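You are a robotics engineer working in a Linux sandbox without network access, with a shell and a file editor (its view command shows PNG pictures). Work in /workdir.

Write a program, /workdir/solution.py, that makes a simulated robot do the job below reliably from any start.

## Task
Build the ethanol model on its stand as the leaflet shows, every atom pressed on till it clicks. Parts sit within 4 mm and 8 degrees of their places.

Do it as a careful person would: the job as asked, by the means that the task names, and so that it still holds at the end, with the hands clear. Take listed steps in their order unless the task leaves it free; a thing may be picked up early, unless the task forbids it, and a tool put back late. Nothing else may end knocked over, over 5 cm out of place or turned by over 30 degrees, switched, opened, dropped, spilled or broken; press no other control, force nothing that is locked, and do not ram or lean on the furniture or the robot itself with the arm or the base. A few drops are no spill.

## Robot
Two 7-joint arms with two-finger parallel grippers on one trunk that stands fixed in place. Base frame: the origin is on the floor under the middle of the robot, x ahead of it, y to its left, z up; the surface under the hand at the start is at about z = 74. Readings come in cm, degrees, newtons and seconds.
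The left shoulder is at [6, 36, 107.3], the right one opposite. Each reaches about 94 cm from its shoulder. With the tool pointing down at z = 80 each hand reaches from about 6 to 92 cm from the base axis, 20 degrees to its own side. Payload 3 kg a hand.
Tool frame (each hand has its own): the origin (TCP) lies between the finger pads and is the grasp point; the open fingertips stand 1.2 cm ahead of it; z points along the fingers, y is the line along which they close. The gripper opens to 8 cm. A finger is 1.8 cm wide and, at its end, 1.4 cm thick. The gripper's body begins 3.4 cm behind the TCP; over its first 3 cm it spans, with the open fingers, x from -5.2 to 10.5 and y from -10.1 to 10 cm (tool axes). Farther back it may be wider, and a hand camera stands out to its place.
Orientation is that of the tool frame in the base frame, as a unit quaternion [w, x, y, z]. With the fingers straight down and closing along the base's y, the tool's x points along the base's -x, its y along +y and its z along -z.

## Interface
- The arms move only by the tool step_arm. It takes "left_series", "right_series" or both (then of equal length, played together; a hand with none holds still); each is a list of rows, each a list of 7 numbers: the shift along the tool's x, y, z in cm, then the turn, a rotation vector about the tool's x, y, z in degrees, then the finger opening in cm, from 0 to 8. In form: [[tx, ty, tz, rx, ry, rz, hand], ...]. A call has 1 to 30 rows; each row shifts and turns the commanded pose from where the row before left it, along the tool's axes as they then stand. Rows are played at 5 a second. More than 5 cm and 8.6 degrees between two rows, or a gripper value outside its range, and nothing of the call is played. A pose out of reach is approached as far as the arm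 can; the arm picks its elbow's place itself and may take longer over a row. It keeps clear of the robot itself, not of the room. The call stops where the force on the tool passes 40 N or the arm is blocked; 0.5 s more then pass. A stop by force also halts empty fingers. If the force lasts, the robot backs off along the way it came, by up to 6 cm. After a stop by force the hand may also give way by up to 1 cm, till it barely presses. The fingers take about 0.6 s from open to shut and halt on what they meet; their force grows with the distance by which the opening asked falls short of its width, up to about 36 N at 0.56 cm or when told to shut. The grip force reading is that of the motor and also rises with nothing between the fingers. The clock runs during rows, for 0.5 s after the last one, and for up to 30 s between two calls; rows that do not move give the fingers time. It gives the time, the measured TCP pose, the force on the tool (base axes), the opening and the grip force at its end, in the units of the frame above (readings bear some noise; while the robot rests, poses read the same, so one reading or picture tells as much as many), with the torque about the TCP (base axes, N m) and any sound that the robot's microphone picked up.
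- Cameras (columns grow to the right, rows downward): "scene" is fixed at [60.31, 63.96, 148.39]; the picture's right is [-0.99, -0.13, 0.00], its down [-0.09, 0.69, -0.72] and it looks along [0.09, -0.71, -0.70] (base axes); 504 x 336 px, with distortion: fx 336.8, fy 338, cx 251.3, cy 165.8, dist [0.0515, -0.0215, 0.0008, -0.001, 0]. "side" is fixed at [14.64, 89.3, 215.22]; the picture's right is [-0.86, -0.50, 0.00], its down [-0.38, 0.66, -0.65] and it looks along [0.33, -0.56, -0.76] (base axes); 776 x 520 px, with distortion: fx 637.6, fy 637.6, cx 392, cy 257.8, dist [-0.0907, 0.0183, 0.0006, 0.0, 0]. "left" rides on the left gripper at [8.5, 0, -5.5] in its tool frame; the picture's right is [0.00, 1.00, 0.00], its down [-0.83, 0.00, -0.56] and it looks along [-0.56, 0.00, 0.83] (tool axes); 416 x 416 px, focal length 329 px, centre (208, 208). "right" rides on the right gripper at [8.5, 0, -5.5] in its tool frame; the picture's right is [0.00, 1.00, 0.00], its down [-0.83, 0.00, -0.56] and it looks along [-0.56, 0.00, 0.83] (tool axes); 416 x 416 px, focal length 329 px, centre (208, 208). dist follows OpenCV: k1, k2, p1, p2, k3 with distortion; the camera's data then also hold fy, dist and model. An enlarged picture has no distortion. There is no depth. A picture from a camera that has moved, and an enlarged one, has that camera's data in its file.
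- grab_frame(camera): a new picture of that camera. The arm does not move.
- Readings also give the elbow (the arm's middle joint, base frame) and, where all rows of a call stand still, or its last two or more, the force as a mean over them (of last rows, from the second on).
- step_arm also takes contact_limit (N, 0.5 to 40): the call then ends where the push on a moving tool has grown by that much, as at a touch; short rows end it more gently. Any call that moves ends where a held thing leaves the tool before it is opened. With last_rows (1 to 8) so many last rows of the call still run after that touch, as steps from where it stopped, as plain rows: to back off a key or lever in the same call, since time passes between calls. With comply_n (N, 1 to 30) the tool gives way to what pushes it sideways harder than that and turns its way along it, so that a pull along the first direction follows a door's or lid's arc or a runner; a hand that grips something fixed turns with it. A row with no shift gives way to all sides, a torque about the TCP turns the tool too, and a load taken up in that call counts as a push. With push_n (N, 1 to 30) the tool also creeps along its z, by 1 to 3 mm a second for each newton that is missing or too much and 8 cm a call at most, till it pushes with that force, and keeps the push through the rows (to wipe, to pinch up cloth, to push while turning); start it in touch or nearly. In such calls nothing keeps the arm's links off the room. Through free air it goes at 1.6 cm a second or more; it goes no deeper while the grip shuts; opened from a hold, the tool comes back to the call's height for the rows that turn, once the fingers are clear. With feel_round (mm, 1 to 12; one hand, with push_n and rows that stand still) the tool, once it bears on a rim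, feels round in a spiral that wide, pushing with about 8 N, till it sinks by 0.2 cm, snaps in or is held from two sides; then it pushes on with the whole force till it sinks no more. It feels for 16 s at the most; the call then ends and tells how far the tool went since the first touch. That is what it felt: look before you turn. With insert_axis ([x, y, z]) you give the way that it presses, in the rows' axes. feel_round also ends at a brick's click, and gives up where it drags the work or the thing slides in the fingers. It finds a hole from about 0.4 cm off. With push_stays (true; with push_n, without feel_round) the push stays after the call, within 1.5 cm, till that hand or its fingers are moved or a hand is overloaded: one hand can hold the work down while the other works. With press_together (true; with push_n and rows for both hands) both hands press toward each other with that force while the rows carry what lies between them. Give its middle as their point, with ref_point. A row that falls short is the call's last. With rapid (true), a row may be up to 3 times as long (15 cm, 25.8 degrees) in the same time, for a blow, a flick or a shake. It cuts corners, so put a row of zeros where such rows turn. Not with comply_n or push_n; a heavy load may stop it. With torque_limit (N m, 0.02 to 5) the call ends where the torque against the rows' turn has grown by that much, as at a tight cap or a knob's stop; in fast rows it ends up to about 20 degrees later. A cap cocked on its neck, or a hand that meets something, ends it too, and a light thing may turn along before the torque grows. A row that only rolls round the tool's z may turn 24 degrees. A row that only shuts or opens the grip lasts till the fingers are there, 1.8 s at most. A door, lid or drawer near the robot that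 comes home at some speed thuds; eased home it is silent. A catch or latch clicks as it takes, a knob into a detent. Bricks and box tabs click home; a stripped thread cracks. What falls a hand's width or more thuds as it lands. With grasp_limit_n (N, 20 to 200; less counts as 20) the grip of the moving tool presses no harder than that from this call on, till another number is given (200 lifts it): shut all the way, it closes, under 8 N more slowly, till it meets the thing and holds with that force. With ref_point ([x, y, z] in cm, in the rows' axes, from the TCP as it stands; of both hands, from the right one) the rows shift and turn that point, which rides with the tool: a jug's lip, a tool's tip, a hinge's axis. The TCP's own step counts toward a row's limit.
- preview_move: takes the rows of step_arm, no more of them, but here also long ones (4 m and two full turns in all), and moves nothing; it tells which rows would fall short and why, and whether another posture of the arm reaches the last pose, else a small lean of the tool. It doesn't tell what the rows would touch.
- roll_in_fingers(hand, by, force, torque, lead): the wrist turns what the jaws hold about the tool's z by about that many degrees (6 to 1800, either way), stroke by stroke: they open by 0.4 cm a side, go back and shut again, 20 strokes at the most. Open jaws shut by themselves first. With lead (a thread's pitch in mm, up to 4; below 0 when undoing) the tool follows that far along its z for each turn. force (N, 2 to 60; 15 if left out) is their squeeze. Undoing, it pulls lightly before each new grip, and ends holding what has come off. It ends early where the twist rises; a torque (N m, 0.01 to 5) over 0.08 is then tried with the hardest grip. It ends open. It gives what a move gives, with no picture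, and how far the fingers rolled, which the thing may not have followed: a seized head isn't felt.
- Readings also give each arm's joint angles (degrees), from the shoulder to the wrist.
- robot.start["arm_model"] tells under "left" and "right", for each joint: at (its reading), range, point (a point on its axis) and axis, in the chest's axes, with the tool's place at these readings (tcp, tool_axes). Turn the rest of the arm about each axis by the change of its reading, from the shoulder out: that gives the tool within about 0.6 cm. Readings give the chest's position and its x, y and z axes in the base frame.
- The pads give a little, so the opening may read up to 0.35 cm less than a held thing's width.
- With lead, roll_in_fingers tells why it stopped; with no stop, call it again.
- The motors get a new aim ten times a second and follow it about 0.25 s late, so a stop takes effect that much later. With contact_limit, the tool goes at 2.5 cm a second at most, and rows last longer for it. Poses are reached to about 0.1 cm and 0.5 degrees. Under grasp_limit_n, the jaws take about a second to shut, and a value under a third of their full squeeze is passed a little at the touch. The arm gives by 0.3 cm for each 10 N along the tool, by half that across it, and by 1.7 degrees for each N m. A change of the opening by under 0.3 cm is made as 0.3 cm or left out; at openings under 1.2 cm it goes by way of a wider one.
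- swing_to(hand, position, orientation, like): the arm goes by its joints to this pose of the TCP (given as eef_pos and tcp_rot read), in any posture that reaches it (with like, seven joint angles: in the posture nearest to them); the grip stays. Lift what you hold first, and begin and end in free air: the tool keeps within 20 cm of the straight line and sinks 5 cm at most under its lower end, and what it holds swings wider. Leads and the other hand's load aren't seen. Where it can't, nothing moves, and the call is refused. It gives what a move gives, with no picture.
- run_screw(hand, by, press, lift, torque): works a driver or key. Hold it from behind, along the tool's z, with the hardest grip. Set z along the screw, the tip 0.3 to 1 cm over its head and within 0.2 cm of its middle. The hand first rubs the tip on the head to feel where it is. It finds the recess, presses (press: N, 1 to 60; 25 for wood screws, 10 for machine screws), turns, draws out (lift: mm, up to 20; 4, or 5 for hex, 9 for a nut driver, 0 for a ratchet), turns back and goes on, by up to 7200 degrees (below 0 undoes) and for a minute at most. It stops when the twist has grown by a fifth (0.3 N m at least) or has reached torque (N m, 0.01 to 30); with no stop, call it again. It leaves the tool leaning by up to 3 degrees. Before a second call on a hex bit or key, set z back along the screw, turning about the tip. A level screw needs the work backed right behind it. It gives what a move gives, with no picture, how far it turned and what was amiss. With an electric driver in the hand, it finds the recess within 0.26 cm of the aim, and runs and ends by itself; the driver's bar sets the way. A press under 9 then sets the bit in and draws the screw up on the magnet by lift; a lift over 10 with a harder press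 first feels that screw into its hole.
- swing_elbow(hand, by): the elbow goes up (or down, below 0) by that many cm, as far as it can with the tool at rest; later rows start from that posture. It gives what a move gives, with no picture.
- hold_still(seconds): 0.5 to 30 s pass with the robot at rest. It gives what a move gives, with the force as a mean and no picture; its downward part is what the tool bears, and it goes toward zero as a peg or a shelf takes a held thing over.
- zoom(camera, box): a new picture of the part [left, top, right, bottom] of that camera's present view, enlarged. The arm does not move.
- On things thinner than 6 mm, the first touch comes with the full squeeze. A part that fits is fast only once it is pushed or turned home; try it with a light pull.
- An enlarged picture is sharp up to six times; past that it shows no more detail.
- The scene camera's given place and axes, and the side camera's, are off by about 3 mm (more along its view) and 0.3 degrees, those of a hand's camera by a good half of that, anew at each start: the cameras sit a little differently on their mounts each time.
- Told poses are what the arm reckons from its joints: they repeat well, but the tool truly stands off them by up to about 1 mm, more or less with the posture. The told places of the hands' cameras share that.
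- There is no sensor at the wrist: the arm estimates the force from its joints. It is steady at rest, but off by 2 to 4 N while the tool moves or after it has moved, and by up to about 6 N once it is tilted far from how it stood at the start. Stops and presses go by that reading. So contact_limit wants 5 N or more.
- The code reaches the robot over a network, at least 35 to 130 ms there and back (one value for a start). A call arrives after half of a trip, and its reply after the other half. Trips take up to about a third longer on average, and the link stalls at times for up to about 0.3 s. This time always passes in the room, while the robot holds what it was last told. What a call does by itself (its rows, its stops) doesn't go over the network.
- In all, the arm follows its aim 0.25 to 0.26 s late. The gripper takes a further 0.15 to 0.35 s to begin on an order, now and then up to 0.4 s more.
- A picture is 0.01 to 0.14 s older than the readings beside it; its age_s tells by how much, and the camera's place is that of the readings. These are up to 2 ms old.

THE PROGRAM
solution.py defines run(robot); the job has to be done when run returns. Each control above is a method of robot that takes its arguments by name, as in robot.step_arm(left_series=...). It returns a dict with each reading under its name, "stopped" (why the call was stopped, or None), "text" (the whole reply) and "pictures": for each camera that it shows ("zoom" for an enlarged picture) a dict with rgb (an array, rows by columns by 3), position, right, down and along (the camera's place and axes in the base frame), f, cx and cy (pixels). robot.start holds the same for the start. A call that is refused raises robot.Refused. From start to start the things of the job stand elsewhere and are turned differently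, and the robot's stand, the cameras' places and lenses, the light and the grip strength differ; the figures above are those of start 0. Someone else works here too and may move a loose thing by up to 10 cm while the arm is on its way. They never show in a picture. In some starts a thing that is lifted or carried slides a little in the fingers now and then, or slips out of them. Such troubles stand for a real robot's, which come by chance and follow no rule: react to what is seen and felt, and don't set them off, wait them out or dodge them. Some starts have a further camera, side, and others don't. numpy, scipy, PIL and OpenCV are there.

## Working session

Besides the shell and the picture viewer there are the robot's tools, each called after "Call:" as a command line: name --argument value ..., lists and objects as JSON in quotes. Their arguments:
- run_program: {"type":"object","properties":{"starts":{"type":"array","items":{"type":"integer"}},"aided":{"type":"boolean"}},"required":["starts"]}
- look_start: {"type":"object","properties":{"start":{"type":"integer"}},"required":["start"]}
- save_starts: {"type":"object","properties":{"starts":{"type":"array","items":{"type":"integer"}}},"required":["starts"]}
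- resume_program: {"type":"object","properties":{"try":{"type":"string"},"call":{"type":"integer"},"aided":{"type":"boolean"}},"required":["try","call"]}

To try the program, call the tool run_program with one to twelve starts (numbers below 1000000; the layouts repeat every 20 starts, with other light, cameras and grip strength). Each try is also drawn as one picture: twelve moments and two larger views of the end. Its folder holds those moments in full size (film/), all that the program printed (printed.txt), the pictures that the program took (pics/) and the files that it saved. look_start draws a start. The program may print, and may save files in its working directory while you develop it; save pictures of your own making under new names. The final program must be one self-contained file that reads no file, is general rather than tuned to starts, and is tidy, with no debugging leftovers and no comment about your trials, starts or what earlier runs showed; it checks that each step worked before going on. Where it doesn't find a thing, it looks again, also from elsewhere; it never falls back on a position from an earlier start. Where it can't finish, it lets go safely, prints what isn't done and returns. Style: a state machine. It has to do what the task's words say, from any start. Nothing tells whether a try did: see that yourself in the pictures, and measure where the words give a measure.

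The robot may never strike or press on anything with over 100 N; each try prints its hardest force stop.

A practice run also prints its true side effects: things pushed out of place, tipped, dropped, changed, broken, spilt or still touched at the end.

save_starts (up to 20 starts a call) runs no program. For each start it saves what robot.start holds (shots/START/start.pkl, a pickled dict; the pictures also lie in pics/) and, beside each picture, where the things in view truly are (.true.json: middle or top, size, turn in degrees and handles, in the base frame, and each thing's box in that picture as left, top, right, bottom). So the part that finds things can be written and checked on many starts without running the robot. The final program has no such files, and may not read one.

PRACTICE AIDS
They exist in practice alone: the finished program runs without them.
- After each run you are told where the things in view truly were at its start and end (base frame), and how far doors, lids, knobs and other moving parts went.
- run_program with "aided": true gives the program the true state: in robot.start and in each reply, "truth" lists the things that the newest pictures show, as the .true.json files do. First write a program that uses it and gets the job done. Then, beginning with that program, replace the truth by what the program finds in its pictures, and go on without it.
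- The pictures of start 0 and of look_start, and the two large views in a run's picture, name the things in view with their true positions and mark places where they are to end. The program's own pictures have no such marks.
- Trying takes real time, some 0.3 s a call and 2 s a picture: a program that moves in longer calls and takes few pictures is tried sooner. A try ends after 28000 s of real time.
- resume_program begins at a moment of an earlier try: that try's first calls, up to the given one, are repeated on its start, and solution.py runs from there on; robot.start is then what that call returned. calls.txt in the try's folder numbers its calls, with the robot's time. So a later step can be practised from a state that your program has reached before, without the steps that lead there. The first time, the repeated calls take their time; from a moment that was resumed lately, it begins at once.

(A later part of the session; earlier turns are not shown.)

```bash
cd /workdir; cat src/i_job.py
```

```text
# ---------------------------------------------------------------- the job

@dataclass
class Step:
    kind: Kind
    parent: int          # the step whose atom this one is pressed onto; None for the post
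    outward: np.ndarray  # from the parent to this atom, in the stand's frame
    facing: np.ndarray   # the side on which its first hole ends up


STEPS = (
    Step(PLAIN, None, Z, Y),
    *(Step(HYDROGEN, 0, direction(azimuth, 90 - BOND), Z) for azimuth in (-30, 90, -150)),
    Step(PEGGED, 0, Z, -Y),
    Step(OXYGEN, 4, direction(-90, BOND - 90), Z),
    *(Step(HYDROGEN, 4, direction(azimuth, BOND - 90), Z) for azimuth in (30, 150)),
    Step(HYDROGEN, 5, Z, X),
)
# Where the left camera stands (x from the stand, y and z in the base frame), and the spot beside the stand
# that it looks at. The right camera mirrors it.
LOOKOUTS = (((-34, 30, 128), (-2, 16)), ((-14, 22, 125), (10, 24)), ((-16, 26, 121), (-12, 24)), ((-8, 18, 127), (10, 0)))
ASIDE = ((-20, 38, 152), (50, 45))  # there a hand is out of the other one's way
HOVER = 1.9   # a held part waits this far short of its seat while it is measured
TRIES = 12    # for one step
LONGEST_LEG = (70, 50, 70, 60, 110, 80, 160)  # for each joint, in one swing


class Job:
    """The state machine: each state is a method that returns the next state."""

    def __init__(self, robot):
        self.rig = Rig(robot)
        self.world = World(self.rig)
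        self.planner = Planner(self.rig, self.world)
        self.posts = dict.fromkeys(HANDS)  # the lookout at which each hand stands, if any
        self.lookout = 0
        self.hand = self.part = self.visit = self.prospects = None
        self.held = None       # the part in the fingers, in the tool frame
        self.base = None       # what it goes onto, as the working hand sees it
        self.way_out = None    # a tool pose back in free air
        self.slipped = False   # whether this step's atom got away from the fingers
        self.no_atoms, self.shunned = [], []
        self.tries = self.misses = 0

    def run(self):
        state = self.begin
        while state:
            try:
                state = state()
            except Trouble as trouble:
                print(f"Step {len(self.world.built) + 1}: {trouble}.")
                self.tries += 1
                state = self.recover if self.tries < TRIES else self.give_up

    @property
    def step(self):
        return STEPS[len(self.world.built)]

    # ---- states

    def begin(self):
        """Finds the stand, which also tells where the furniture is."""
        self.take_posts(*LOOKOUTS[self.lookout])
        for hand in HANDS:
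            self.rig.calibrate(hand)
        self.world.stand = find_stand(self.overview())
        if self.world.stand is None:
            self.lookout = (self.lookout + 1) % len(LOOKOUTS)
            raise Trouble("the stand is not in sight")
        self.lookout = 0
        self.take_posts(*LOOKOUTS[0])
        views = [self.rig.look(hand, np.array([[*place_of(self.world.stand) + 3 * Z, 8.0]])) for hand in HANDS]
        label = fit_part(LABEL, self.world.stand, views, 0.5, freedom=(0.5, 2.0), apart=APART)
        if label.share(RIM) > 0.6:
            self.world.stand = levelled(shifted(label.frame, np.mean(label.offsets, 0)), FOOT_TOP)
        return self.survey

    def survey(self):
        """Brings the leaflet, the boards and the loose atoms up to date."""
        self.take_posts(*LOOKOUTS[self.lookout])
        if self.slipped and self.find_in_hole():
            return self.choose
        world, views = self.world, self.overview()
        leaflet = find_leaflet(views, world.stand)
        world.leaflet = world.leaflet if leaflet is None else leaflet
        for view in views:
            if world.leaflet is not None:
                view.blank(leaflet_box(world.leaflet).corners())
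            for part in world.built:
                view.blank_part(part, 0.4)
        if self.lookout == 0:
            world.boards = find_boards(views, world.stand)
        spots = find_spots(views, world.stand)
        world.loose = [part for part in world.loose if not any(view.inside(view.project(place_of(part.frame))) for view in views)
                       or any(kind.radius == part.kind.radius and part.distance(place) < 0.3 for kind, place in spots)]
        for kind, place in spots:
            if (all(part.distance(place) > 0.8 for part in world.loose)
                    and all(np.linalg.norm(place - other) > 1.5 for other in self.no_atoms)):
                self.examine(kind, place, [hand for hand, view in zip(HANDS, views) if view.inside(view.project(place))])
        if not any(part.kind is self.step.kind for part in world.loose):
            self.lookout = (self.lookout + 1) % len(LOOKOUTS)
            raise Trouble(f"no loose {self.step.kind.name} is in sight")
        self.lookout = 0
        return self.choose

    def choose(self):
        """Picks the atom, the hand and the grip."""
        kind = self.step.kind
        parts = [part for part in self.world.loose if part.kind is kind]
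        parts = [part for part in parts if part.in_hole] or parts
        if kind.holes:
            parts = parts[:1]
            self.inspect(parts[0])
        self.take_posts(*ASIDE)
        self.base = Part(POST, self.world.stand) if self.step.parent is None else self.world.built[self.step.parent]
        self.prospects = Prospects(self.planner, kind, self.goal())
        options = []
        # Those near the stand go first, before the model grows over them.
        for part in sorted(parts, key=lambda part: np.linalg.norm(place_of(part.frame) - place_of(self.world.stand))):
            options.append((self.prospects.pick(part, self.shunned), part))
            if options[-1][0].cost < self.prospects.of_holds.min() + 4:
                break
        self.visit, self.part = min(options, key=lambda option: option[0].cost)
        if not np.isfinite(self.visit.cost):
            raise Trouble(f"no grip on the {kind.name} was found")
        self.hand = self.visit.hand
        return self.fetch

    def fetch(self):
        """Closes in on the atom by sight, grips it and lifts it."""
        rig, hand, part = self.rig, self.hand, self.part
        rig.grip(hand, opening_for(part.kind))
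        self.travel(hand, self.visit.posture)
        self.way_out = rig.tool(hand)
        views = []
        for short, reach in ((1.3, 1.2), (0.0, 0.4)):
            views.append(self.look_at(hand, part, 0.7))
            fit = find_again(part, views, reach, 12)
            if fit is None:
                raise Trouble(f"the {part.kind.name} is no longer where it was")
            part.frame, ahead = fit.frame, self.visit.tool[:3, 2]
            tool = pose(rot_of(self.visit.tool), place_of(part.frame) - AHEAD * ahead)
            if self.world.hand_gap(hand, tool[None], opening_for(part.kind), part)[0] < -0.15:
                raise Trouble(f"there is no room for the planned grip on the {part.kind.name}")
            self.move(shifted(tool, -short * ahead), stride=0.5 if short else 0.25, contact_limit=8)
        self.shunned.append(self.visit.tool)
        rig.grip(hand, 0)
        hold = inverse(rig.tool(hand)) @ part.frame
        hold[1, 3] = 0
        self.held = Part(part.kind, hold)
        self.world.loose.remove(part)
        self.way_out, self.slipped = shifted(rig.tool(hand), STAND_OFF * part.way_up()), part.in_hole
        self.check_hold()
        self.back_out()
        self.sight_held()
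        return self.bring

    def bring(self):
        """Carries the atom to the model, unless it must first be gripped another way."""
        self.visit = self.planner.press(self.hand, self.held, self.goal())
        instead = LAY_COST + (rest_costs(self.held.kind, self.held.frame[None])[:, 0] + self.prospects.of_rests).min()
        if not np.isfinite(self.visit.cost) or self.visit.cost > instead + 2:
            return self.lay_down
        self.travel(self.hand, self.visit.posture)
        self.way_out, self.misses, self.rig.clicked = self.rig.tool(self.hand), 0, False
        self.sight_held()
        return self.align

    def lay_down(self):
        """Lays the held atom on the table, turned for a better grip."""
        self.visit = self.planner.lay(self.hand, self.held, self.prospects)
        if not np.isfinite(self.visit.cost):
            raise Trouble("no free spot on the table is within reach")
        self.travel(self.hand, self.visit.posture)
        self.way_out = self.rig.tool(self.hand)
        self.sight_held()
        tool = self.visit.tool
        lowest = min(z - radius for *_, z, radius in Part(self.held.kind, tool @ self.held.frame).balls())
        tool = shifted(tool, (TABLE_TOP - lowest) * Z)
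        self.move(shifted(tool, 0.7 * Z), contact_limit=8)
        self.rig.slide(self.hand, shifted(tool, -0.05 * Z), stride=0.08, contact_limit=5)
        self.let_go()
        return self.survey

    def align(self):
        """Lines the peg up with its hole, both measured by the same camera."""
        for _ in range(4):
            seat = self.seat()
            if not np.isfinite(self.planner.rate_presses(self.hand, self.held.kind, seat[None], self.goal())[0][0]):
                raise Trouble("the atom cannot be pressed on as it now sits in the fingers")
            self.move(shifted(seat, -HOVER * self.goal()[:3, 2]), contact_limit=8)
            self.measure_held()
            self.measure_base()
            change = inverse(seat) @ self.seat()
            if np.linalg.norm(place_of(change)) < 0.35 and np.linalg.norm(turn_vector(rot_of(change))) < 4:
                self.move(shifted(self.seat(), -(HOVER - 0.5) * self.goal()[:3, 2]), contact_limit=8)
                return self.press
        raise Trouble("the peg and its hole do not line up")

    def press(self):
        """Feeds the peg into the hole, then pushes ever harder till it clicks."""
        rig, hand, seat, inward = self.rig, self.hand, self.seat(), self.goal()[:3, 2]
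        axis = (inward @ rot_of(seat)).tolist()
        rig.slide(hand, shifted(seat, -0.25 * inward), stride=0.12, contact_limit=8)
        options = {"comply_n": 2}
        for push in (8, 14, 20, 25, 30):
            if rig.clicked:
                break
            self.check_hold()
            rig.still(hand, 6, push_n=push, insert_axis=axis, **options)
            short = (place_of(seat) - place_of(rig.tool(hand))) @ inward
            if short < -0.8 or (short > 0.6 and (not self.misses or "feel_round" in options)):
                break
            options = {"feel_round": 4} if short > 0.6 else {"comply_n": 2}
        if rig.clicked:
            return self.release
        self.misses += 1
        if self.misses > 2:
            raise Trouble("the atom does not click on")
        self.move(shifted(rig.tool(hand), -HOVER * inward), stride=0.5)
        self.measure_held()
        return self.align

    def release(self):
        """Lets go, and checks that the atom stays in its place."""
        part = Part(self.held.kind, self.goal())
        self.world.built.append(part)
        self.let_go()
        if not find_ball(part, [self.look_at(self.hand, part, 0.5)], 0.5).shows_ball():
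            self.take_posts(*LOOKOUTS[0])
            if not any(find_ball(part, [self.look_at(hand, part, 0.8)], 0.8).shows_ball() for hand in HANDS):
                self.world.built.pop()
                raise Trouble(f"the {part.kind.name} did not stay on")
        self.tries, self.shunned, self.slipped = 0, [], False
        return self.survey if len(self.world.built) < len(STEPS) else self.finish

    def finish(self):
        self.take_posts(*LOOKOUTS[0])
        print("The ethanol model is built.")

    def recover(self):
        """Gets back into free air, with empty fingers, and forgets what may have moved."""
        if self.held and not self.holding():
            self.held, self.slipped = None, True
        if self.held:
            self.back_out()
            return self.lay_down
        self.free_hand()
        if len(self.world.built) == len(STEPS):
            return self.finish
        if self.lookout == 0:
            self.world.loose = []
        self.no_atoms = []
        return self.begin if self.world.stand is None else self.survey

    def give_up(self):
        """Puts down what is held, takes the hands away and tells what is left to do."""
        for action in (self.back_out, self.lay_down, self.lay_down, self.lower_and_let_go):
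            if self.held and self.holding():
                with suppress(Trouble):
                    action()
        self.held = None
        with suppress(Trouble):
            self.free_hand()
            self.take_posts(*LOOKOUTS[0])
        missing = [step.kind.name for step in STEPS[len(self.world.built):]]
        print("Not done: " + (", ".join(missing) + " not pressed on." if missing else "the hands are not put away."))

    # ---- where the atom is to go

    def goal(self):
        """The pose of this step's atom once it sits on its base."""
        step, base = self.step, self.base
        outward, facing = rot_of(self.world.stand) @ step.outward, rot_of(self.world.stand) @ step.facing
        if base.kind is POST:
            return pose(axes_from(-outward, facing), place_of(base.frame) + SEAT * outward)
        outward = max((rot_of(base.frame) @ hole.axis for hole in base.kind.holes), key=outward.dot)
        return pose(axes_from(-outward, facing), place_of(base.frame) + (base.kind.mouth + step.kind.shoulder) * outward)

    def seat(self):
        """The tool pose, nearest to the present one, in which the held atom sits at its goal."""
        tools = self.goal() @ pose(turn(Z, np.array(self.held.kind.spins, float))) @ inverse(self.held.frame)
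        return tools[np.sum(rot_of(tools) * rot_of(self.rig.tool(self.hand)), (1, 2)).argmax()]

    # ---- looking

    def overview(self):
        return [self.rig.look(hand).blank_covers() for hand in HANDS]

    def look_at(self, hand, part, margin):
        view = self.rig.look(hand, part.balls(margin))
        view.covers += [other for other in self.world.parts() if other is not part]
        return view

    def find_in_hole(self):
        """Looks whether an atom that got away has stayed in the hole, and notes it if so."""
        self.world.loose = [part for part in self.world.loose if not part.in_hole]
        part = Part(self.step.kind, shifted(self.goal(), -0.4 * self.goal()[:3, 2]), in_hole=True)
        for hand in HANDS:
            fit = find_ball(part, [self.look_at(hand, part, 1.0)], 0.7)
            if fit.shows_ball():
                self.world.loose.append(part)
                return True
        return False

    def examine(self, kind, place, hands):
        """Looks closely at a patch of an atom's colour, and notes what it is."""
        views = [self.rig.look(hand, np.array([[*place, kind.tip + 0.8]])) for hand in hands]
        for view in views:
            for other in self.world.parts():
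                view.blank_part(other, 0.1)
        part = find_atom(kind, place, views)
        if part is None or any(other.distance(place_of(part.frame)) < 0 for other in self.world.loose):
            self.no_atoms.append(place)
        else:
            self.world.loose.append(part)

    def inspect(self, part):
        """Finds how the atom's holes lie, from new sides if need be."""
        tried = [self.look_at(hand, part, 0.8) for hand in HANDS]
        views = [view for view in tried if find_ball(part, [view], 1.2).shows_ball()]
        if not views:
            raise Trouble(f"the {part.kind.name} is no longer where it was")
        for _ in range(5):
            part.frame, doubtful = find_holes(part, views)
            if not len(doubtful):
                return
            self.take_posts(*ASIDE)
            visit = self.planner.vantage(part, doubtful, views)
            if not np.isfinite(visit.cost):
                break
            self.travel(visit.hand, visit.posture)
            views.append(self.look_at(visit.hand, part, 0.8))
            if not find_ball(part, views[-1:], 1.2).shows_ball():
                raise Trouble(f"the {part.kind.name} is no longer where it was")
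        raise Trouble(f"the {part.kind.name}'s holes were not made out")

    def sight_held(self):
        """Finds how the atom now sits in the fingers. Returns whether it was made out."""
        self.check_hold()
        tool = self.rig.tool(self.hand)
        part = Part(self.held.kind, tool @ self.held.frame)
        fit = find_again(part, [self.look_at(self.hand, part, 0.6)], 0.8, 28)
        if fit is not None:
            self.held = Part(part.kind, inverse(tool) @ fit.frame)
        return fit is not None

    def measure_held(self):
        if not self.sight_held():
            raise Trouble(f"the {self.held.kind.name} was not made out in the fingers")

    def measure_base(self):
        """Finds the post, or the atom with the hole, beside the held one."""
        kind, frame = self.base.kind, self.base.frame
        middle = place_of(frame) + (POST.shoulder - 0.5) * Z * (kind is POST)
        view = self.rig.look(self.hand, np.array([[*middle, 2.6]]))
        view.covers += [Part(self.held.kind, self.rig.tool(self.hand) @ self.held.frame)]
        view.covers += [part for i, part in enumerate(self.world.built) if i != self.step.parent]
        fit = fit_part(kind, frame, [view], 0.5, freedom=(0.15, (0.01, 0.01, 1.0)))
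        if fit.share(PEG if kind is POST else BALL) < 0.5:
            raise Trouble(f"the {kind.name} was not made out")
        self.base = Part(kind, fit.frame)

    # ---- moving

    def holding(self):
        return abs(self.rig.width(self.hand) - 2 * self.held.kind.radius + 0.1) < 0.45

    def check_hold(self):
        if self.held and not self.holding():
            raise Trouble(f"the {self.held.kind.name} is not in the fingers")

    def check_move(self, stopped):
        self.check_hold()
        if stopped:
            raise Trouble(f"a move was stopped ({stopped})")

    def move(self, tool, **options):
        self.check_move(self.rig.settle(self.hand, tool, **options))

    def back_out(self):
        if self.way_out is not None:
            tool, self.way_out = self.way_out, None
            self.check_move(self.rig.slide(self.hand, tool, stride=1.0))

    def free_hand(self):
        if self.way_out is not None:
            self.rig.grip(self.hand, opening_for(self.part.kind))
            self.back_out()

    def lower_and_let_go(self):
        tool = self.rig.tool(self.hand)
        self.rig.slide(self.hand, shifted(tool, (TABLE_TOP - tool[2, 3]) * Z), contact_limit=6)
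        self.let_go()

    def let_go(self):
        tool = self.rig.tool(self.hand)
        self.rig.grip(self.hand, opening_for(self.held.kind))
        self.held, self.way_out = None, shifted(tool, -WAY_OUT * tool[:3, 2])
        self.back_out()

    def travel(self, hand, goal):
        """Swings an arm to a posture, in legs short enough that the robot keeps to the planned way."""
        self.posts[hand] = None
        for shortening in (1, 2, 4):
            with suppress(Refusal):
                for q in self.planner.route(hand, goal, self.held if hand == self.hand else None):
                    start = self.rig.joints(hand)
                    legs = 1 + int(shortening * np.max(np.abs(q - start) / LONGEST_LEG))
                    for leg in np.linspace(start, q, legs + 1)[1:]:
                        self.check_move(self.rig.swing(hand, leg))
                return
        raise Trouble(f"the {hand} arm would not go the planned way")

    def take_posts(self, eye, sight):
        """Brings both hands to a lookout, the working one first."""
        stand = np.array([55.0, -12.0, FOOT_TOP]) if self.world.stand is None else place_of(self.world.stand)
        for hand in sorted(HANDS, key=lambda hand: self.posts[hand] is not None):
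            side = np.array([1, 1 if hand == "left" else -1, 1])
            place = side * (max(stand[0] + eye[0], 24), *eye[1:])
            if self.posts[hand] is None or np.linalg.norm(self.posts[hand] - place) > 1:
                rolls = np.array([0.0, -30, 30, -60, 60])
                tools = aimed(place, stand + side * (*sight, 0)) @ CAMERA @ pose(turn(Z, rolls)) @ inverse(CAMERA)
                visit = self.planner.best(hand, tools, self.planner.rate(hand, tools, [], 8.0), np.abs(rolls) / 5)
                if not np.isfinite(visit.cost):
                    raise Trouble(f"the {hand} hand cannot get to its lookout")
                self.travel(hand, visit.posture)
                if self.rig.opening[hand] < 8 and not self.held:
                    self.rig.grip(hand, 8)
                self.posts[hand] = place


def run(robot):
    Job(robot).run()
```

```bash
cd /workdir; cat src/a_base.py src/b_arm.py src/c_parts.py
```

```text
"""Builds the ball-and-stick ethanol model on its stand, in the order of the leaflet.

Each atom is found with the hand cameras, gripped by its ball, measured again in the fingers,
lined up with its hole, pressed home till it clicks and checked. Lengths are cm, angles degrees.
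"""
from contextlib import suppress
from dataclasses import dataclass

import cv2
import numpy as np
from scipy.sparse.csgraph import dijkstra
from scipy.spatial.transform import Rotation

X, Y, Z = np.eye(3)
HANDS = ("left", "right")


# ---------------------------------------------------------------- geometry

def unit(v):
    return v / np.linalg.norm(v, axis=-1, keepdims=True)


def turn(axis, degrees):
    """Rotation matrices about one axis, for one angle or an array of them."""
    return Rotation.from_rotvec(np.multiply.outer(np.radians(degrees), axis)).as_matrix()


def turn_vector(rot):
    """Rotation vectors, in degrees, of one or many rotation matrices."""
    return Rotation.from_matrix(rot).as_rotvec(degrees=True)


def angle_between(a, b):
    return np.degrees(np.arccos(np.clip(np.sum(unit(a) * unit(b), axis=-1), -1, 1)))


def direction(azimuth, elevation=0.0):
    a, e = np.radians(azimuth), np.radians(elevation)
    return np.stack(np.broadcast_arrays(np.cos(a) * np.cos(e), np.sin(a) * np.cos(e), np.sin(e)), -1)


def azimuth_of(v):
    return np.degrees(np.arctan2(v[..., 1], v[..., 0]))


def axes_from(z, x=(0.36, 0.48, 0.8)):
    """The rotation whose z axis is z and whose x axis leans toward x."""
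    z = unit(np.asarray(z, float))
    y = unit(np.cross(z, x))
    return np.stack([np.cross(y, z), y, z], -1)


def pose(rot=np.eye(3), place=(0.0, 0.0, 0.0)):
    """4 x 4 poses from one or many rotations and places."""
    rot, place = np.asarray(rot, float), np.asarray(place, float)
    out = np.zeros(np.broadcast_shapes(rot.shape[:-2], place.shape[:-1]) + (4, 4))
    out[..., :3, :3], out[..., :3, 3], out[..., 3, 3] = rot, place, 1.0
    return out


def rot_of(frame):
    return frame[..., :3, :3]


def place_of(frame):
    return frame[..., :3, 3]


def inverse(frame):
    back = np.swapaxes(rot_of(frame), -1, -2)
    return pose(back, -(back @ place_of(frame)[..., None])[..., 0])


def carry(frame, points):
    """Points (n, 3) given in one or many frames, in the frames' parent."""
    return points @ np.swapaxes(rot_of(frame), -1, -2) + place_of(frame)[..., None, :]


def shifted(frame, by):
    return pose(rot_of(frame), place_of(frame) + by)


def grid(*ranges):
    """Every combination of the ranges' values, one to a row."""
    return np.stack(np.meshgrid(*ranges, indexing="ij"), -1).reshape(-1, len(ranges))


def steps_to(reach, step):
    return np.arange(-round(reach / step), round(reach / step) + 1) * step


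def level_poses(xs, ys, yaws):
    x, y, yaw = grid(xs, ys, yaws).T
    return pose(turn(Z, yaw), np.c_[x, y, 0 * x])


def box_distance(points, low, high):
    """Signed distance of points from an axis-parallel box."""
    out = np.maximum(low - points, points - high)
    return np.linalg.norm(np.maximum(out, 0), axis=-1) + np.minimum(out.max(-1), 0)


# ---------------------------------------------------------------- kinematics

class Arm:
    """Forward and inverse kinematics of one arm, for many postures at once."""

    def __init__(self, model, chest):
        self.zero = np.array(model["at"])
        self.low, self.high = np.array(model["range"]).T
        self.high[5] = min(self.high[5], 135)  # folded further, the camera would near the forearm
        self.points = carry(chest, np.array(model["point"]))
        self.axes = unit(np.array(model["axis"]) @ rot_of(chest).T)
        tool_rot = Rotation.from_matrix(np.array(model["tool_axes"]).T).as_matrix()
        self.zero_tool = chest @ pose(tool_rot, model["tcp"])
        self.skew = np.array([np.cross(np.eye(3), a) for a in self.axes])
        p, a = self.points, self.axes * np.sign(self.axes[0, 2])  # the left arm mirrors the right one
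        self.shell = [(1, p[2] - back * a[2], 7.5) for back in (0, 12)]  # spheres: link, middle, radius
        self.shell += [(3, p[3] + side * a[3], 7.0) for side in (-5, 5)]
        self.shell += [(3, p[4] - back * a[4], 7.0) for back in (21, 30)] + [(4, p[4], 6.5)]
        self.shell += [(4, p[4] + 7.5 * a[5] - back * a[4], 5.5) for back in (0, 7, 14)]
        self.shell += [(6, p[6] - back * a[6], 5.5) for back in (6, 10.5, 15)]

    def links(self, q):
        """The motion of every link (n, 7, 4, 4) away from the model's own posture."""
        a = np.radians(q - self.zero)[..., None, None]
        rot = np.eye(3) + np.sin(a) * self.skew + (1 - np.cos(a)) * (self.skew @ self.skew)
        out = pose(rot, self.points - (rot @ self.points[..., None])[..., 0])
        for j in range(1, 7):
            out[..., j, :, :] = out[..., j - 1, :, :] @ out[..., j, :, :]
        return out

    def tool(self, q):
        return self.links(q)[..., 6, :, :] @ self.zero_tool

    def balls(self, q):
        """Spheres (n, k, 4) that cover the arm, without its gripper."""
        link, middles, radii = (np.array(column) for column in zip(*self.shell))
        links = self.links(q)[..., link, :, :]
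        middles = (rot_of(links) @ middles[..., None])[..., 0] + place_of(links)
        return np.concatenate([middles, np.broadcast_to(radii[:, None], middles.shape[:-1] + (1,))], -1)

    def jacobian(self, q):
        """The tool's poses and their change per radian; turns count as arcs of 20 cm radius."""
        links = self.links(q)
        tool = links[:, 6] @ self.zero_tool
        axes = (rot_of(links) @ self.axes[..., None])[..., 0]
        points = (rot_of(links) @ self.points[..., None])[..., 0] + place_of(links)
        linear = np.cross(axes, place_of(tool)[:, None] - points)
        return tool, np.concatenate([linear, 20 * axes], -1).swapaxes(1, 2)

    def strain(self, q):
        """How awkward postures are (near a joint's limit, elbow swung out), and its gradient."""
        weights = np.array([0.0, 0.0, 1.5, 0.0, 0.2, 0.0, 0.0]) / 60.0 ** 2
        below, above = np.exp((self.low - q) / 10), np.exp((q - self.high) / 10)
        return (weights * q * q + 6 * (below + above)).sum(-1), 2 * weights * q + 0.6 * (above - below)

    def awkwardness(self, q):
        """The strain, and more where the tool can hardly move some way."""
        weakest = np.linalg.svd(self.jacobian(q)[1], compute_uv=False)[:, -1]
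        return self.strain(q)[0] + (2.5 / weakest) ** 2

    def solve(self, goals, q, rounds=40, relax=True):
        """Postures near q that reach the goal poses, and whether they do."""
        q = np.array(q, float)
        for i in range(rounds + 1):
            tool, jac = self.jacobian(q)
            twist = np.radians(turn_vector(rot_of(goals) @ rot_of(tool).swapaxes(1, 2)))
            error = np.concatenate([place_of(goals) - place_of(tool), 20 * twist], -1)
            if i == rounds:
                return q, np.linalg.norm(error, axis=-1) < 0.1
            ease = np.zeros_like(q)
            if relax and i < rounds - 6:
                ease = np.radians(np.clip(-250 * self.strain(q)[1], -8, 8))
            damping = 0.5 + 0.05 * np.sum(error ** 2, -1)[:, None, None]
            rest = error[..., None] - jac @ ease[..., None]
            gram = jac @ jac.swapaxes(1, 2) + damping * np.eye(6)
            step = np.degrees(ease + (jac.swapaxes(1, 2) @ np.linalg.solve(gram, rest))[..., 0])
            step /= np.maximum(1, np.abs(step).max(-1, keepdims=True) / 30)
            q = np.clip(q + step, self.low + 5, self.high - 5)

    def seeds(self, goals):
        """Elbow-up postures (n, k, 7) from which solve finds the different wrist postures."""
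        toward = place_of(goals) - self.points[0]
        wrists = [(j5, 55, j7) for j5 in (-60, 60) for j7 in (-160, -45, 70)]
        q = np.tile(np.array([(0, 10, 0, 115) + w for w in wrists], float), (len(goals), 1, 1))
        q[..., 0] = (azimuth_of(toward) * self.axes[0, 2])[:, None]
        return q


# ---------------------------------------------------------------- the kit

BOND = 109.47  # between any two bonds of an atom


def bond(polar, azimuth):
    return direction(azimuth, 90 - polar)


@dataclass(eq=False)
class Hole:
    axis: np.ndarray
    rim: float          # radius of the edge that shows
    shade: int = 1      # +1 a pale ring, -1 a dark opening


@dataclass(eq=False)
class Kind:
    """A part's shape. The origin is the ball's middle; z is the way the part is pressed on."""
    name: str
    radius: float
    mouth: float = 0.0      # from the middle to the rims of the holes
    holes: tuple = ()
    stick: float = 0.0      # the peg is a stick of this radius up to the shoulder,
    shoulder: float = 0.0
    pin: float = 0.0        # then a thinner pin up to the tip
    tip: float = 0.0
    spins: tuple = (0.0,)   # turns about z that leave it the same
    lines: tuple = ()       # straight edges, as pairs of ends
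    line_shade: int = 0     # +1 where the left of these edges is the paler side

    def distance(self, points):
        """Signed distance of points from the part."""
        out = np.linalg.norm(points, axis=-1) - self.radius
        if self.stick:
            across, along = np.hypot(points[..., 0], points[..., 1]), points[..., 2]
            for radius, end in ((self.stick, self.shoulder), (self.pin, self.tip - 0.1)):
                out = np.minimum(out, np.maximum(across - radius, np.maximum(-along, along - end)))
        return out

    def balls(self):
        """Spheres (x, y, z, radius) that fill the part."""
        out = [(0, 0, 0, self.radius)]
        if self.stick:
            out += [(0, 0, z, self.stick) for z in np.arange(self.shoulder - 0.3, self.radius, -0.7)]
            out += [(0, 0, self.tip - self.pin, self.pin)]
        return np.array(out)

    def rests(self):
        """The rotations in which the part can be left on a table, but for turns about the upright."""
        if self.stick:
            slope = 1 - np.degrees(np.arcsin((self.radius - self.stick) / self.shoulder))
            slopes = [slope] if self.holes else [slope, 0]  # with no holes to keep in place, the peg may be let sink
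            return (axes_from(direction(0, slopes), Z)[:, None] @ turn(Z, np.arange(0, 360, 10))).reshape(-1, 3, 3)
        return np.array([turn(Y, tilt) @ turn(Z, roll) for tilt in (180, 140, 100, 60) for roll in range(0, 360, 30)])


HYDROGEN = Kind("hydrogen", 1.4, stick=0.555, shoulder=3.13, pin=0.3, tip=4.02, spins=tuple(range(0, 360, 10)))
OXYGEN = Kind("oxygen", 2.005, 1.95, (Hole(bond(BOND, 0), 0.49),), 0.7, 4.39, 0.45, 5.4)
PEGGED = Kind("pegged carbon", 2.09, 2.035,
              (Hole(bond(BOND, 0), 0.655), Hole(bond(BOND, 120), 0.493), Hole(bond(BOND, 240), 0.493)),
              0.71, 4.8, 0.455, 5.8)
PLAIN = Kind("plain carbon", 2.09, 2.035,
             (Hole(-Z, 0.5, -1), *(Hole(bond(180 - BOND, a), 0.493) for a in (0, 120, 240))), spins=(0, 120, 240))


def border(corners):
    return tuple(zip(corners, np.roll(corners, -1, 0)))


def rectangle(x, y, middle=(0.0, 0.0, 0.0)):
    return np.array([(-x, -y, 0), (x, -y, 0), (x, y, 0), (-x, y, 0)]) / 2 + middle


# The stand's origin is on top of its foot, with the label toward -x.
TABLE_TOP, BOARD_TOP, FOOT_TOP = 74.0, 75.0, 75.25
SEAT = 10.75  # from there up to the middle of the first carbon
POST = Kind("post", 0.0, stick=0.5, shoulder=8.75, pin=0.3, tip=9.65)
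FOOT = Kind("foot", 0.0, stick=6.0, shoulder=FOOT_TOP - TABLE_TOP)
LABEL = Kind("label", 0.0, lines=border(rectangle(1.4, 5.6, (-3.6, 0, 0))), line_shade=1)
LEAFLET = Kind("leaflet", 0.0, line_shade=1,
               lines=border(np.array([(0, -21, 0.2), (13.4, -21, 26.5), (13.4, 21, 26.5), (0, 21, 0.2)])))


def fingertips(opening):
    """The sharp edges of the fingertips that the hand's own camera sees, in the tool frame."""
    edges = np.array([[(0.88, 0.15, 0.941), (0.88, 0.9, 0.941)], [(0.88, 0.906, 0.8), (0.88, 0.906, -0.5)],
                      [(0.6, 0.81, -0.543), (-0.6, 0.81, -0.543)], [(-0.872, 0.1, -0.543), (-0.872, 0.8, -0.543)]])
    edges = edges + Y * opening / 2
    return Kind("fingertips", 0.0, lines=tuple(np.r_[edges, edges * (1, -1, 1)]))


@dataclass(eq=False)
class Part:
    kind: Kind
    frame: np.ndarray
    in_hole: bool = False  # it hangs in a hole without having clicked

    def way_up(self):
        """The direction in which it comes free."""
        return -self.frame[:3, 2] if self.in_hole else Z

    def distance(self, points):
        return self.kind.distance((points - place_of(self.frame)) @ rot_of(self.frame))

    def balls(self, margin=0.0):
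        balls = self.kind.balls()
        return np.c_[carry(self.frame, balls[:, :3]), balls[:, 3] + margin]


@dataclass(eq=False)
class Box:
    frame: np.ndarray
    low: np.ndarray
    high: np.ndarray

    def distance(self, points):
        return box_distance((points - place_of(self.frame)) @ rot_of(self.frame), self.low, self.high)

    def corners(self):
        return carry(self.frame, grid(*zip(self.low, self.high)))


def gripper_boxes(opening):
    """Lower and upper corners (n, 2, 3) of the gripper in the tool frame; the fingers come first."""
    a = opening / 2
    return np.array([
        [(-0.95, a, -1.1), (0.95, a + 1.45, 1.2)], [(-0.95, -a - 1.45, -1.1), (0.95, -a, 1.2)],
        [(-1.1, a, -3.4), (1.1, a + 2.7, -1.1)], [(-1.1, -a - 2.7, -3.4), (1.1, -a, -1.1)],
        [(-3.0, -10.2, -10.5), (3.0, 10.2, -3.4)],   # palm
        [(-5.2, -2.0, -8.5), (-3.0, 2.0, -4.0)],     # box on its back
        [(3.0, -2.0, -9.5), (10.5, 2.0, -3.6)],      # camera and stalk
        [(-4.5, -10.0, -15.0), (4.5, 10.0, -10.5)],  # wrist
    ])


def gripper_points(opening):
    """Points along the gripper's edges, and which of them lie on the fingers."""
    groups = [grid(*(np.linspace(a, b, 2 + int((b - a) / 5)) for a, b in zip(low, high)))
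              for low, high in gripper_boxes(opening)]
    points = np.concatenate(groups)
    return points, np.arange(len(points)) < sum(len(group) for group in groups[:4])
```

```bash
cd /workdir; cat src/d_fit.py src/e_rig.py
```

```text
# ---------------------------------------------------------------- fitting parts to pictures

CAMERA = pose(axes_from((-0.563, 0, 0.826), Y), (8.5, 0, -5.5))  # a hand camera in the tool frame
FOCAL, MIDDLE = 328.8, 208.0
BALL, PEG, RIM = range(3)  # the groups of a part's outline


class View:
    """A picture with its camera, and the solids that may hide things in it."""

    def __init__(self, picture, covers=()):
        self.rgb = picture["rgb"].astype(np.float32)
        self.eye = np.array(picture["position"], float)
        self.axes = np.array([picture["right"], picture["down"], picture["along"]], float)
        self.focal, self.middle = picture["f"], np.array([picture["cx"], picture["cy"]]) - 0.5
        self.covers = list(covers)
        self.usable = np.pad(np.ones(np.subtract(self.rgb.shape[:2], 8), np.uint8), 4)

    def project(self, points):
        local = (points - self.eye) @ self.axes.T
        return self.middle + self.focal * local[..., :2] / np.maximum(local[..., 2:], 0.1)

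    def inside(self, pixels):
        spots = np.clip(np.rint(pixels), 0, np.array(self.usable.shape[::-1]) - 1).astype(int)
        return self.usable[spots[..., 1], spots[..., 0]] > 0

    def blank(self, points):
        """Leaves out the part of the picture that the points span."""
        spots = np.clip(self.project(points), -5000, 5000).astype(np.int32)
        cv2.fillConvexPoly(self.usable, cv2.convexHull(spots), 0)

    def blank_covers(self):
        for box in self.covers:
            self.blank(box.corners())
        return self

    def blank_part(self, part, margin):
        for *middle, radius in part.balls(margin):
            self.blank(middle + radius * direction(*grid(np.arange(0, 360, 30), np.arange(-75, 76, 30)).T))

    def pixels_per_cm(self, point):
        return self.focal / max((point - self.eye) @ self.axes[2], 1.0)

    def smooth(self, sigma):
        return cv2.GaussianBlur(self.rgb, (0, 0), max(sigma, 0.8))

    def steps(self, sigma):
        """The picture with its colour steps of about this width kept, and its soft shading taken out."""
        return 1.5 * (self.smooth(sigma) - self.smooth(4 * sigma))

    def normals(self, points, tangents):
        """Pixels of outline points, and the outline's normals there."""
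        pixels = self.project(points)
        along = unit(self.project(points + 1e-3 * tangents) - pixels + 1e-12)
        return pixels, np.stack([-along[..., 1], along[..., 0]], -1)

    def clear_of(self, points, solids, margin):
        """Whether the lines of sight to the points pass the solids by the margin."""
        steps = np.geomspace(0.15, 16, 60)[:, None]
        gap = self.eye - points
        path = points[:, None] + unit(gap)[:, None] * np.minimum(steps, np.linalg.norm(gap, axis=1)[:, None, None])
        return np.all([s.distance(path).min(1) > margin for s in solids] + [np.ones(len(points), bool)], 0)


def sample(image, pixels):
    flat = pixels.reshape(-1, pixels.shape[-2], 2).astype(np.float32)
    values = cv2.remap(image, flat, None, cv2.INTER_CUBIC, borderMode=cv2.BORDER_REPLICATE)
    return values.reshape(pixels.shape[:-1] + image.shape[2:])


def contrast(inner, outer, shade):
    """Strength of a colour step: of any step, or with a shade only of one that way in green and blue."""
    step = inner - outer
    return np.where(shade == 0, np.linalg.norm(step, axis=-1), np.maximum(shade * (step[..., 1] + step[..., 2]), 0))


def outline(kind, eyes, groups=(BALL, PEG, RIM)):
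    """The edges of a part for eyes (n, 3) in its frame: points, tangents, facing, group and shade."""
    pieces = []

    def add(points, tangents, facing, group, shade=0):
        shape = (len(eyes), points.shape[-2])
        pieces.append([np.broadcast_to(points, shape + (3,)), np.broadcast_to(tangents, shape + (3,)),
                       np.broadcast_to(facing, shape), np.full(shape, group), np.full(shape, shade)])

    def circle(axis, count):
        axes = axes_from(axis)
        spokes = direction(np.arange(count) * 360 / count) @ np.swapaxes(axes, -1, -2)
        return spokes, np.cross(axes[..., None, :, 2], spokes)

    span = np.linalg.norm(eyes, axis=1)[:, None, None]
    if kind.radius and BALL in groups:
        spokes, tangents = circle(eyes, 120)
        ratio = kind.radius / span
        add(eyes[:, None] * ratio ** 2 + kind.radius * np.sqrt(1 - ratio ** 2) * spokes, tangents, True, BALL)
    if kind.stick and PEG in groups:
        sides = ((kind.stick, np.linspace(kind.radius + 0.1, kind.shoulder - 0.1, 16)),
                 (kind.pin, np.linspace(kind.shoulder + 0.1, kind.tip - 0.15, 6)))
        for radius, heights in sides:
            spread = np.degrees(np.arccos(np.minimum(radius / np.hypot(eyes[:, 0], eyes[:, 1]), 1)))
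            for side in (-1, 1):
                add(radius * direction(azimuth_of(eyes) + side * spread)[:, None] + heights[:, None] * Z, Z, True, PEG)
        spokes, tangents = circle(Z, 24)
        bevel = 0.1
        for radius, height, faces in ((kind.stick, kind.shoulder, (spokes, Z)),
                                      (kind.pin, kind.tip - bevel, (spokes, spokes + Z)),
                                      (kind.pin - bevel, kind.tip, (spokes + Z, Z))):
            points = radius * spokes + height * Z
            first, second = (np.sum((eyes[:, None] - points) * face, -1) > 0 for face in faces)
            add(points, tangents, first != second, PEG)
    if RIM in groups:
        for hole in kind.holes:
            spokes, tangents = circle(hole.axis, 30)
            facing = unit(eyes - kind.mouth * hole.axis) @ hole.axis > 0.25
            add(kind.mouth * hole.axis + hole.rim * spokes, tangents, facing[:, None], RIM, hole.shade)
        for start, end in np.array(kind.lines):
            add(np.linspace(start, end, 14)[1:-1], unit(end - start), True, RIM, kind.line_shade)
    points, tangents, facing, group, shade = (np.concatenate(column, 1) for column in zip(*pieces))
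    sight = unit(eyes[:, None] - points)
    nearest = points - sight * np.minimum(np.sum(points * sight, -1, keepdims=True), 0)
    return points, tangents, facing & ((group != PEG) | (np.linalg.norm(nearest, axis=-1) > kind.radius)), group, shade


def support(kind, frames, views, groups, blur, offsets=None):
    """How strongly the pictures show these groups of edges, for each of many guesses at a part's pose."""
    total = np.zeros(len(frames))
    for view, offset in zip(views, np.zeros((len(views), 3)) if offsets is None else offsets):
        sigma = max(blur * view.pixels_per_cm(place_of(frames).mean(0)), 0.8)
        image = view.steps(sigma)
        for first in range(0, len(frames), 2000):
            guesses = shifted(frames[first:first + 2000], offset)
            eyes = ((view.eye - place_of(guesses))[:, None] @ rot_of(guesses))[:, 0]
            points, tangents, facing, _, shade = outline(kind, eyes, groups)
            pixels, normals = view.normals(carry(guesses, points), tangents @ rot_of(guesses).swapaxes(1, 2))
            strength = contrast(sample(image, pixels - sigma * normals), sample(image, pixels + sigma * normals), shade)
            total[first:first + 2000] += np.sum((strength / (strength + 12) - 0.25) * (facing & view.inside(pixels)), 1)
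    return total


def best_guess(kind, frames, views, groups, blur, offsets=None, doubt=0.0):
    return frames[(support(kind, frames, views, groups, blur, offsets) - doubt).argmax()]


def hole_support(kind, rots, middles, views):
    """How well the pictures show a ball's holes, for each of many guesses at its rotation.

    A ring must be paler than the ball round it and than its bore; an opening must be darker than the ball.
    """
    total = np.zeros(len(rots))
    for view, middle in zip(views, middles):
        light = np.log(view.smooth(0.02 * view.pixels_per_cm(middle))[..., 1:].sum(-1) + 10)
        for hole in kind.holes:
            axes = rots @ hole.axis
            cells = np.rint(np.c_[azimuth_of(axes), 90 - angle_between(axes, Z)] / 1.5) @ (1, 1j)
            cells, which = np.unique(cells, return_inverse=True)
            axes = direction(1.5 * cells.real, 1.5 * cells.imag)[:, None]
            spokes = direction(np.arange(0, 360, 15)) @ axes_from(axes[:, 0]).swapaxes(1, 2)
            outside = kind.radius * unit(kind.mouth * axes + (hole.rim + 0.13) * spokes)
            circles = (outside, kind.mouth * axes + (hole.rim - 0.09) * spokes, (kind.mouth - 0.12) * axes + 0.15 * spokes)
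            pixels = [view.project(middle + circle) for circle in circles]
            ball, ring, bore = (sample(light, circle) for circle in pixels)
            merit = np.clip((ring - np.maximum(ball, bore)) / 0.3, 0, 1) - 0.3 if hole.shade > 0 else \
                0.7 * np.clip((ball - ring) / 0.4, 0, 1) - 0.15
            facing = np.sum(unit(view.eye - middle - outside) * unit(outside), -1)
            total += np.sum(merit * np.clip(4 * facing - 0.6, 0, 1) * view.inside(pixels[0]), 1)[which]
    return total


def edge_profiles(image, pixels, normals, shade, offsets):
    """The strength of colour steps at these offsets along each normal, averaged a little along the edge."""
    across = pixels[:, None] + normals[:, None] * np.r_[offsets[0] - 0.5, offsets, offsets[-1] + 0.5][:, None]
    profile = np.mean([sample(image, across + along * normals[:, None, ::-1] * (1, -1)) for along in (-2, 0, 2)], 0)
    return contrast(profile[:, :-2], profile[:, 2:], shade[:, None])


def find_edges(image, pixels, normals, shade, reach):
    """The offset (pixels) of the best edge along each normal, and its strength in units of the picture's grain."""
    spots = grid(*(np.linspace(10, size - 10, 12) for size in image.shape[1::-1]))
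    grain = np.median(edge_profiles(image, spots, np.tile(X[:2], (len(spots), 1)), 0 * spots[:, 0], steps_to(3, 0.5)))
    offsets = steps_to(np.ceil(reach) + 0.5, 0.5)
    strength = edge_profiles(image, pixels, normals, shade, offsets) / max(grain, 0.3)
    peak = (strength[:, 1:-1] >= strength[:, :-2]) & (strength[:, 1:-1] >= strength[:, 2:])
    merit = peak * np.sqrt(strength[:, 1:-1]) * np.exp(-0.5 * (offsets[1:-1] / reach) ** 2)
    rows, best = np.arange(len(pixels)), merit.argmax(1) + 1
    before, top, after = (strength[rows, best + k] for k in (-1, 0, 1))
    fine = 0.25 * (before - after) / np.minimum(before - 2 * top + after, -1e-6)
    return offsets[best] + np.clip(fine, -0.5, 0.5), top * (merit.max(1) > 0)


@dataclass
class Fit:
    frame: np.ndarray   # the pose as the last view sees it
    offsets: list       # where the other views see the part instead
    seen: np.ndarray    # outline points in sight, by group
    matched: np.ndarray  # of those, the ones that lie on an edge

    def share(self, group):
        return self.matched[group] / max(self.seen[group], 1)

    def shows_ball(self):
        return self.share(BALL) > 0.55 and self.seen[BALL] >= 40 and np.abs(self.offsets).max() < 1.0

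    def shows_turn(self):
        """Whether the peg and a ring were found, as far as they should be in sight."""
        return all(self.seen[group] < 15 or self.matched[group] >= min(0.5 * self.seen[group], most)
                   for group, most in ((PEG, 40), (RIM, 18)))


def fit_part(kind, frame, views, reach, groups=(BALL, PEG, RIM), freedom=(2.0, 20.0), apart=0.0, offsets=None):
    """Moves a part's outline onto the edges in the views, from up to `reach` away.

    freedom is how far its place (cm) and its turn about its own axes (degrees) are thought to be off.
    With `apart`, each view may see it shifted by about so much, as views from differently turned hands do.
    """
    first, count = frame, len(views)
    offsets = np.zeros((count, 3)) if offsets is None else np.array(offsets)
    swell = 0.0  # blur and shading make a ball look a little larger or smaller than it is
    spread = np.r_[np.full(3, np.radians(freedom[1])), np.full(3, freedom[0]), 0.012,
                   np.full(3 * count - 3, max(apart, 1e-3)), np.full(3, 1e-3)]
    for search in np.r_[np.geomspace(max(reach, 0.06), 0.06, 7), 0.06, 0.06]:
        normal = np.diag(spread ** -2)
        gradient = -normal @ np.r_[np.radians(turn_vector(rot_of(first).T @ rot_of(frame))),
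                                   place_of(frame) - place_of(first), swell, offsets.ravel()]
        seen, matched = np.zeros(3), np.zeros(3)
        for i, view in enumerate(views):
            part = Part(kind, shifted(frame, offsets[i]))
            middle, rot = place_of(part.frame), rot_of(part.frame)
            eye = ((view.eye - middle) @ rot)[None]
            points, tangents, ok, group, shade = (a[0] for a in outline(kind, eye, groups))
            points, tangents = carry(part.frame, points), tangents @ rot.T
            ok = ok & view.inside(view.project(points))
            ok &= view.clear_of(points, [part], -0.03) & view.clear_of(points, view.covers, 0.05)
            if not ok.any():
                continue
            points, tangents, group, shade = points[ok], tangents[ok], group[ok], shade[ok]
            outward = unit(points - middle) * (group == BALL)[:, None]
            points = points + swell * outward
            pixels, normals = view.normals(points, tangents)
            scale = view.pixels_per_cm(middle)
            image = view.steps(max(1.0, 0.1 * search * scale))
            found, strength = find_edges(image, pixels, normals, shade, max(search * scale, 2.0))
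            slope = np.stack([np.sum((view.project(points + 1e-3 * a) - pixels) * normals, 1) for a in np.eye(3)], 1) * 1e3
            rows = np.zeros((len(points), len(spread)))
            rows[:, :3] = np.cross(points - middle, slope) @ rot * (group != BALL)[:, None]
            rows[:, 3:6] = rows[:, 7 + 3 * i:10 + 3 * i] = slope
            rows[:, 6] = np.sum(slope * outward, 1)
            noise = max(0.6, 0.2 * search * scale)
            weight = strength ** 3 / (strength ** 3 + 3.5 ** 3) / (noise ** 2 + found ** 2) / 4
            normal += rows.T @ (rows * weight[:, None])
            gradient += rows.T @ (weight * found)
            seen += np.bincount(group, minlength=3)
            matched += np.bincount(group, (np.abs(found) < max(1.0, 0.025 * scale)) & (strength > 2.8), 3)
        step = np.linalg.solve(normal, gradient)
        frame = pose(rot_of(frame) @ Rotation.from_rotvec(step[:3]).as_matrix(), place_of(frame) + step[3:6])
        swell += step[6]
        offsets += step[7:].reshape(-1, 3)
    return Fit(frame, list(offsets), seen, matched)


def find_ball(part, views, reach, apart=0.0):
    """Fits the ball alone, up to `reach` from where the part is thought to be."""
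    middle, places = place_of(part.frame), []
    normal, pull = np.eye(3) / reach ** 2, middle / reach ** 2
    for view in views:
        step, axes = max(0.06, reach / 16), axes_from(middle - view.eye)
        deep = max(step * np.linalg.norm(middle - view.eye) / part.kind.radius, 0.25)
        shifts = grid(steps_to(reach, step), steps_to(reach, step), steps_to(reach, deep)) @ axes.T
        places.append(place_of(best_guess(part.kind, shifted(part.frame, shifts), [view], (BALL,), 0.6 * step,
                                          doubt=3 * np.sum(shifts ** 2, 1) / reach ** 2)))
        weight = axes @ np.diag(np.array([0.1, 0.1, deep]) ** -2) @ axes.T
        normal, pull = normal + weight, pull + weight @ places[-1]
    middle = np.linalg.solve(normal, pull)
    sights = unit(np.array(places) - [view.eye for view in views])
    places = places + sights * np.sum((middle - places) * sights, 1, keepdims=True)
    return fit_part(part.kind, pose(rot_of(part.frame), places[-1]), views, 0.12, (BALL,), (reach, 1.0), apart,
                    places - places[-1])


def twisted(kind, frame, twists, views, group, offsets):
    """Of a pose turned by each of the rotation vectors, the one that suits this group of edges best."""
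    guesses = frame @ pose(Rotation.from_rotvec(twists, degrees=True).as_matrix())
    if group == PEG:
        scores = support(kind, guesses, views, (PEG,), 0.04, offsets)
    else:
        scores = hole_support(kind, rot_of(guesses), place_of(frame) + offsets, views)
    return guesses[(scores - np.linalg.norm(twists, axis=1) / 6).argmax()]


def find_again(part, views, reach, swing, apart=0.0):
    """Fits a part that may have moved by `reach` and turned by `swing` degrees. None if it is not there."""
    kind, ball = part.kind, find_ball(part, views, reach, apart)
    if not ball.shows_ball():
        return None
    eye = (views[-1].eye - place_of(ball.frame)) @ rot_of(ball.frame)
    lead = Z if kind.stick else max((hole.axis for hole in kind.holes if hole.shade > 0), key=eye.dot)
    steps = steps_to(swing, 1.0 if kind.stick else 1.5)
    twists = grid(steps, steps, [0.0]) @ axes_from(lead).T
    frame = twisted(kind, ball.frame, twists, views, PEG if kind.stick else RIM, ball.offsets)
    if kind.stick and kind.holes:
        frame = twisted(kind, frame, np.outer(steps, Z), views, RIM, ball.offsets)
    fits = [fit_part(kind, start, views, 0.12, freedom=(reach, 3.0), apart=apart, offsets=ball.offsets)
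            for start in (frame, ball.frame)]
    fits = [fit for fit in fits if fit.shows_ball() and fit.shows_turn()]
    return max(fits, key=lambda fit: fit.matched.sum(), default=None)


# ---------------------------------------------------------------- the robot

class Trouble(Exception):
    """A step did not go as planned."""


class Refusal(Trouble):
    """The robot would not do what it was asked, and did not move."""


class Rig:
    """The robot's controls, in poses of the base frame."""

    def __init__(self, robot):
        self.robot, self.reading = robot, robot.start
        chest = pose(np.array(robot.start["chest axes"]).T, robot.start["chest position"])
        self.arms = {hand: Arm(robot.start["arm_model"][hand], chest) for hand in HANDS}
        self.opening = {hand: 8.0 for hand in HANDS}
        self.aim = {hand: self.tool(hand) for hand in HANDS}       # the commanded poses, from which rows count
        self.clicked = False
        self.camera_error = {hand: np.zeros(3) for hand in HANDS}  # of the told place, in the tool frame

    def call(self, control, **arguments):
        try:
            self.reading = getattr(self.robot, control)(**arguments)
        except self.robot.Refused as refusal:
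            raise Refusal(f"{control} was refused: {refusal}") from None
        self.clicked |= "snap" in self.reading["text"]
        return self.reading

    def tool(self, hand):
        rot = Rotation.from_quat(np.roll(self.reading[hand + "_tcp_rot"], -1)).as_matrix()
        return pose(rot, self.reading[hand + "_eef_pos"])

    def joints(self, hand):
        return np.array(self.reading[hand + "_joint angles"])

    def width(self, hand):
        return self.reading[hand + "_width"]

    def force(self, hand):
        return np.array(self.reading[hand + "_wrist_force"])

    def is_there(self, hand):
        error = inverse(self.aim[hand]) @ self.tool(hand)
        return np.linalg.norm(place_of(error)) < 0.13 and np.linalg.norm(turn_vector(rot_of(error))) < 0.6

    def slide(self, hand, goal, stride=2.0, **options):
        """Moves the tool straight to a pose. Returns why it stopped early, or None."""
        start = self.aim[hand] if self.is_there(hand) else self.tool(hand)
        self.aim[hand] = goal
        shift, twist = place_of(goal) - place_of(start), turn_vector(rot_of(start).T @ rot_of(goal))
        count = int(np.clip(np.ceil(max(np.linalg.norm(shift) / stride, np.linalg.norm(twist) / 6)), 1, 30))
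        rots = rot_of(start) @ turn(twist, np.arange(count) / count)
        rows = [[*(shift @ rot / count).tolist(), *(twist / count).tolist(), self.opening[hand]] for rot in rots]
        return self.call("step_arm", **{hand + "_series": rows}, **options)["stopped"]

    def settle(self, hand, goal, **options):
        """Slides to a pose, with corrections till the tool reads that it is there."""
        for _ in range(3):
            stopped = self.slide(hand, goal, **options)
            if stopped or self.is_there(hand):
                break
        return stopped

    def still(self, hand, rows, **options):
        return self.call("step_arm", **{hand + "_series": [[0.0] * 6 + [self.opening[hand]]] * rows}, **options)

    def grip(self, hand, opening):
        self.opening[hand] = float(opening)
        self.still(hand, 2)

    def swing(self, hand, q):
        goal = self.arms[hand].tool(q)
        quaternion = np.roll(Rotation.from_matrix(rot_of(goal)).as_quat(), 1)
        self.call("swing_to", hand=hand, position=place_of(goal).tolist(), orientation=quaternion.tolist(), like=q.tolist())
        self.aim[hand] = goal
        return self.reading["stopped"]

    def fingers(self, hand, margin=0.0):
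        return [Box(self.tool(hand), low - margin, high + margin) for low, high in gripper_boxes(self.width(hand))[:4]]

    def look(self, hand, balls=None):
        """A picture from a hand's camera, enlarged to the spheres (x, y, z, radius) if they are given."""
        if balls is None:
            picture = self.robot.grab_frame(camera=hand)["pictures"][hand]
        else:
            local = carry(inverse(self.tool(hand) @ CAMERA), balls[:, :3])
            depth = np.maximum(local[:, 2:], 1.0)
            pixels, radii = MIDDLE + FOCAL * local[:, :2] / depth, 1.15 * FOCAL * balls[:, 3:] / depth
            low, high = (np.clip(a, 0, 2 * MIDDLE) for a in ((pixels - radii).min(0), (pixels + radii).max(0)))
            half = np.clip((high - low).max() / 2, MIDDLE / 6, MIDDLE - 1)
            middle = np.clip((low + high) / 2, half, 2 * MIDDLE - half)
            picture = self.robot.zoom(camera=hand, box=np.r_[middle - half, middle + half].tolist())["pictures"]["zoom"]
        view = View(picture, self.fingers(hand))
        view.eye -= rot_of(self.tool(hand)) @ self.camera_error[hand]
        if balls is not None and np.linalg.norm(balls[0, :3] - view.eye) > 18:
            view.blank_covers()
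        return view

    def calibrate(self, hand):
        """Finds where the camera truly sits on its mount, from where it sees the open fingertips."""
        view, tips, tool = self.look(hand), fingertips(self.width(hand)), self.tool(hand)
        view.covers = []
        steps = steps_to(0.7, 0.07)
        frame = best_guess(tips, tool @ pose(place=grid(steps, steps, steps)), [view], (RIM,), 0.03)
        fit = fit_part(tips, frame, [view], 0.1, freedom=(0.5, 0.01))
        if fit.share(RIM) > 0.5:
            self.camera_error[hand] += place_of(inverse(tool) @ fit.frame)
```

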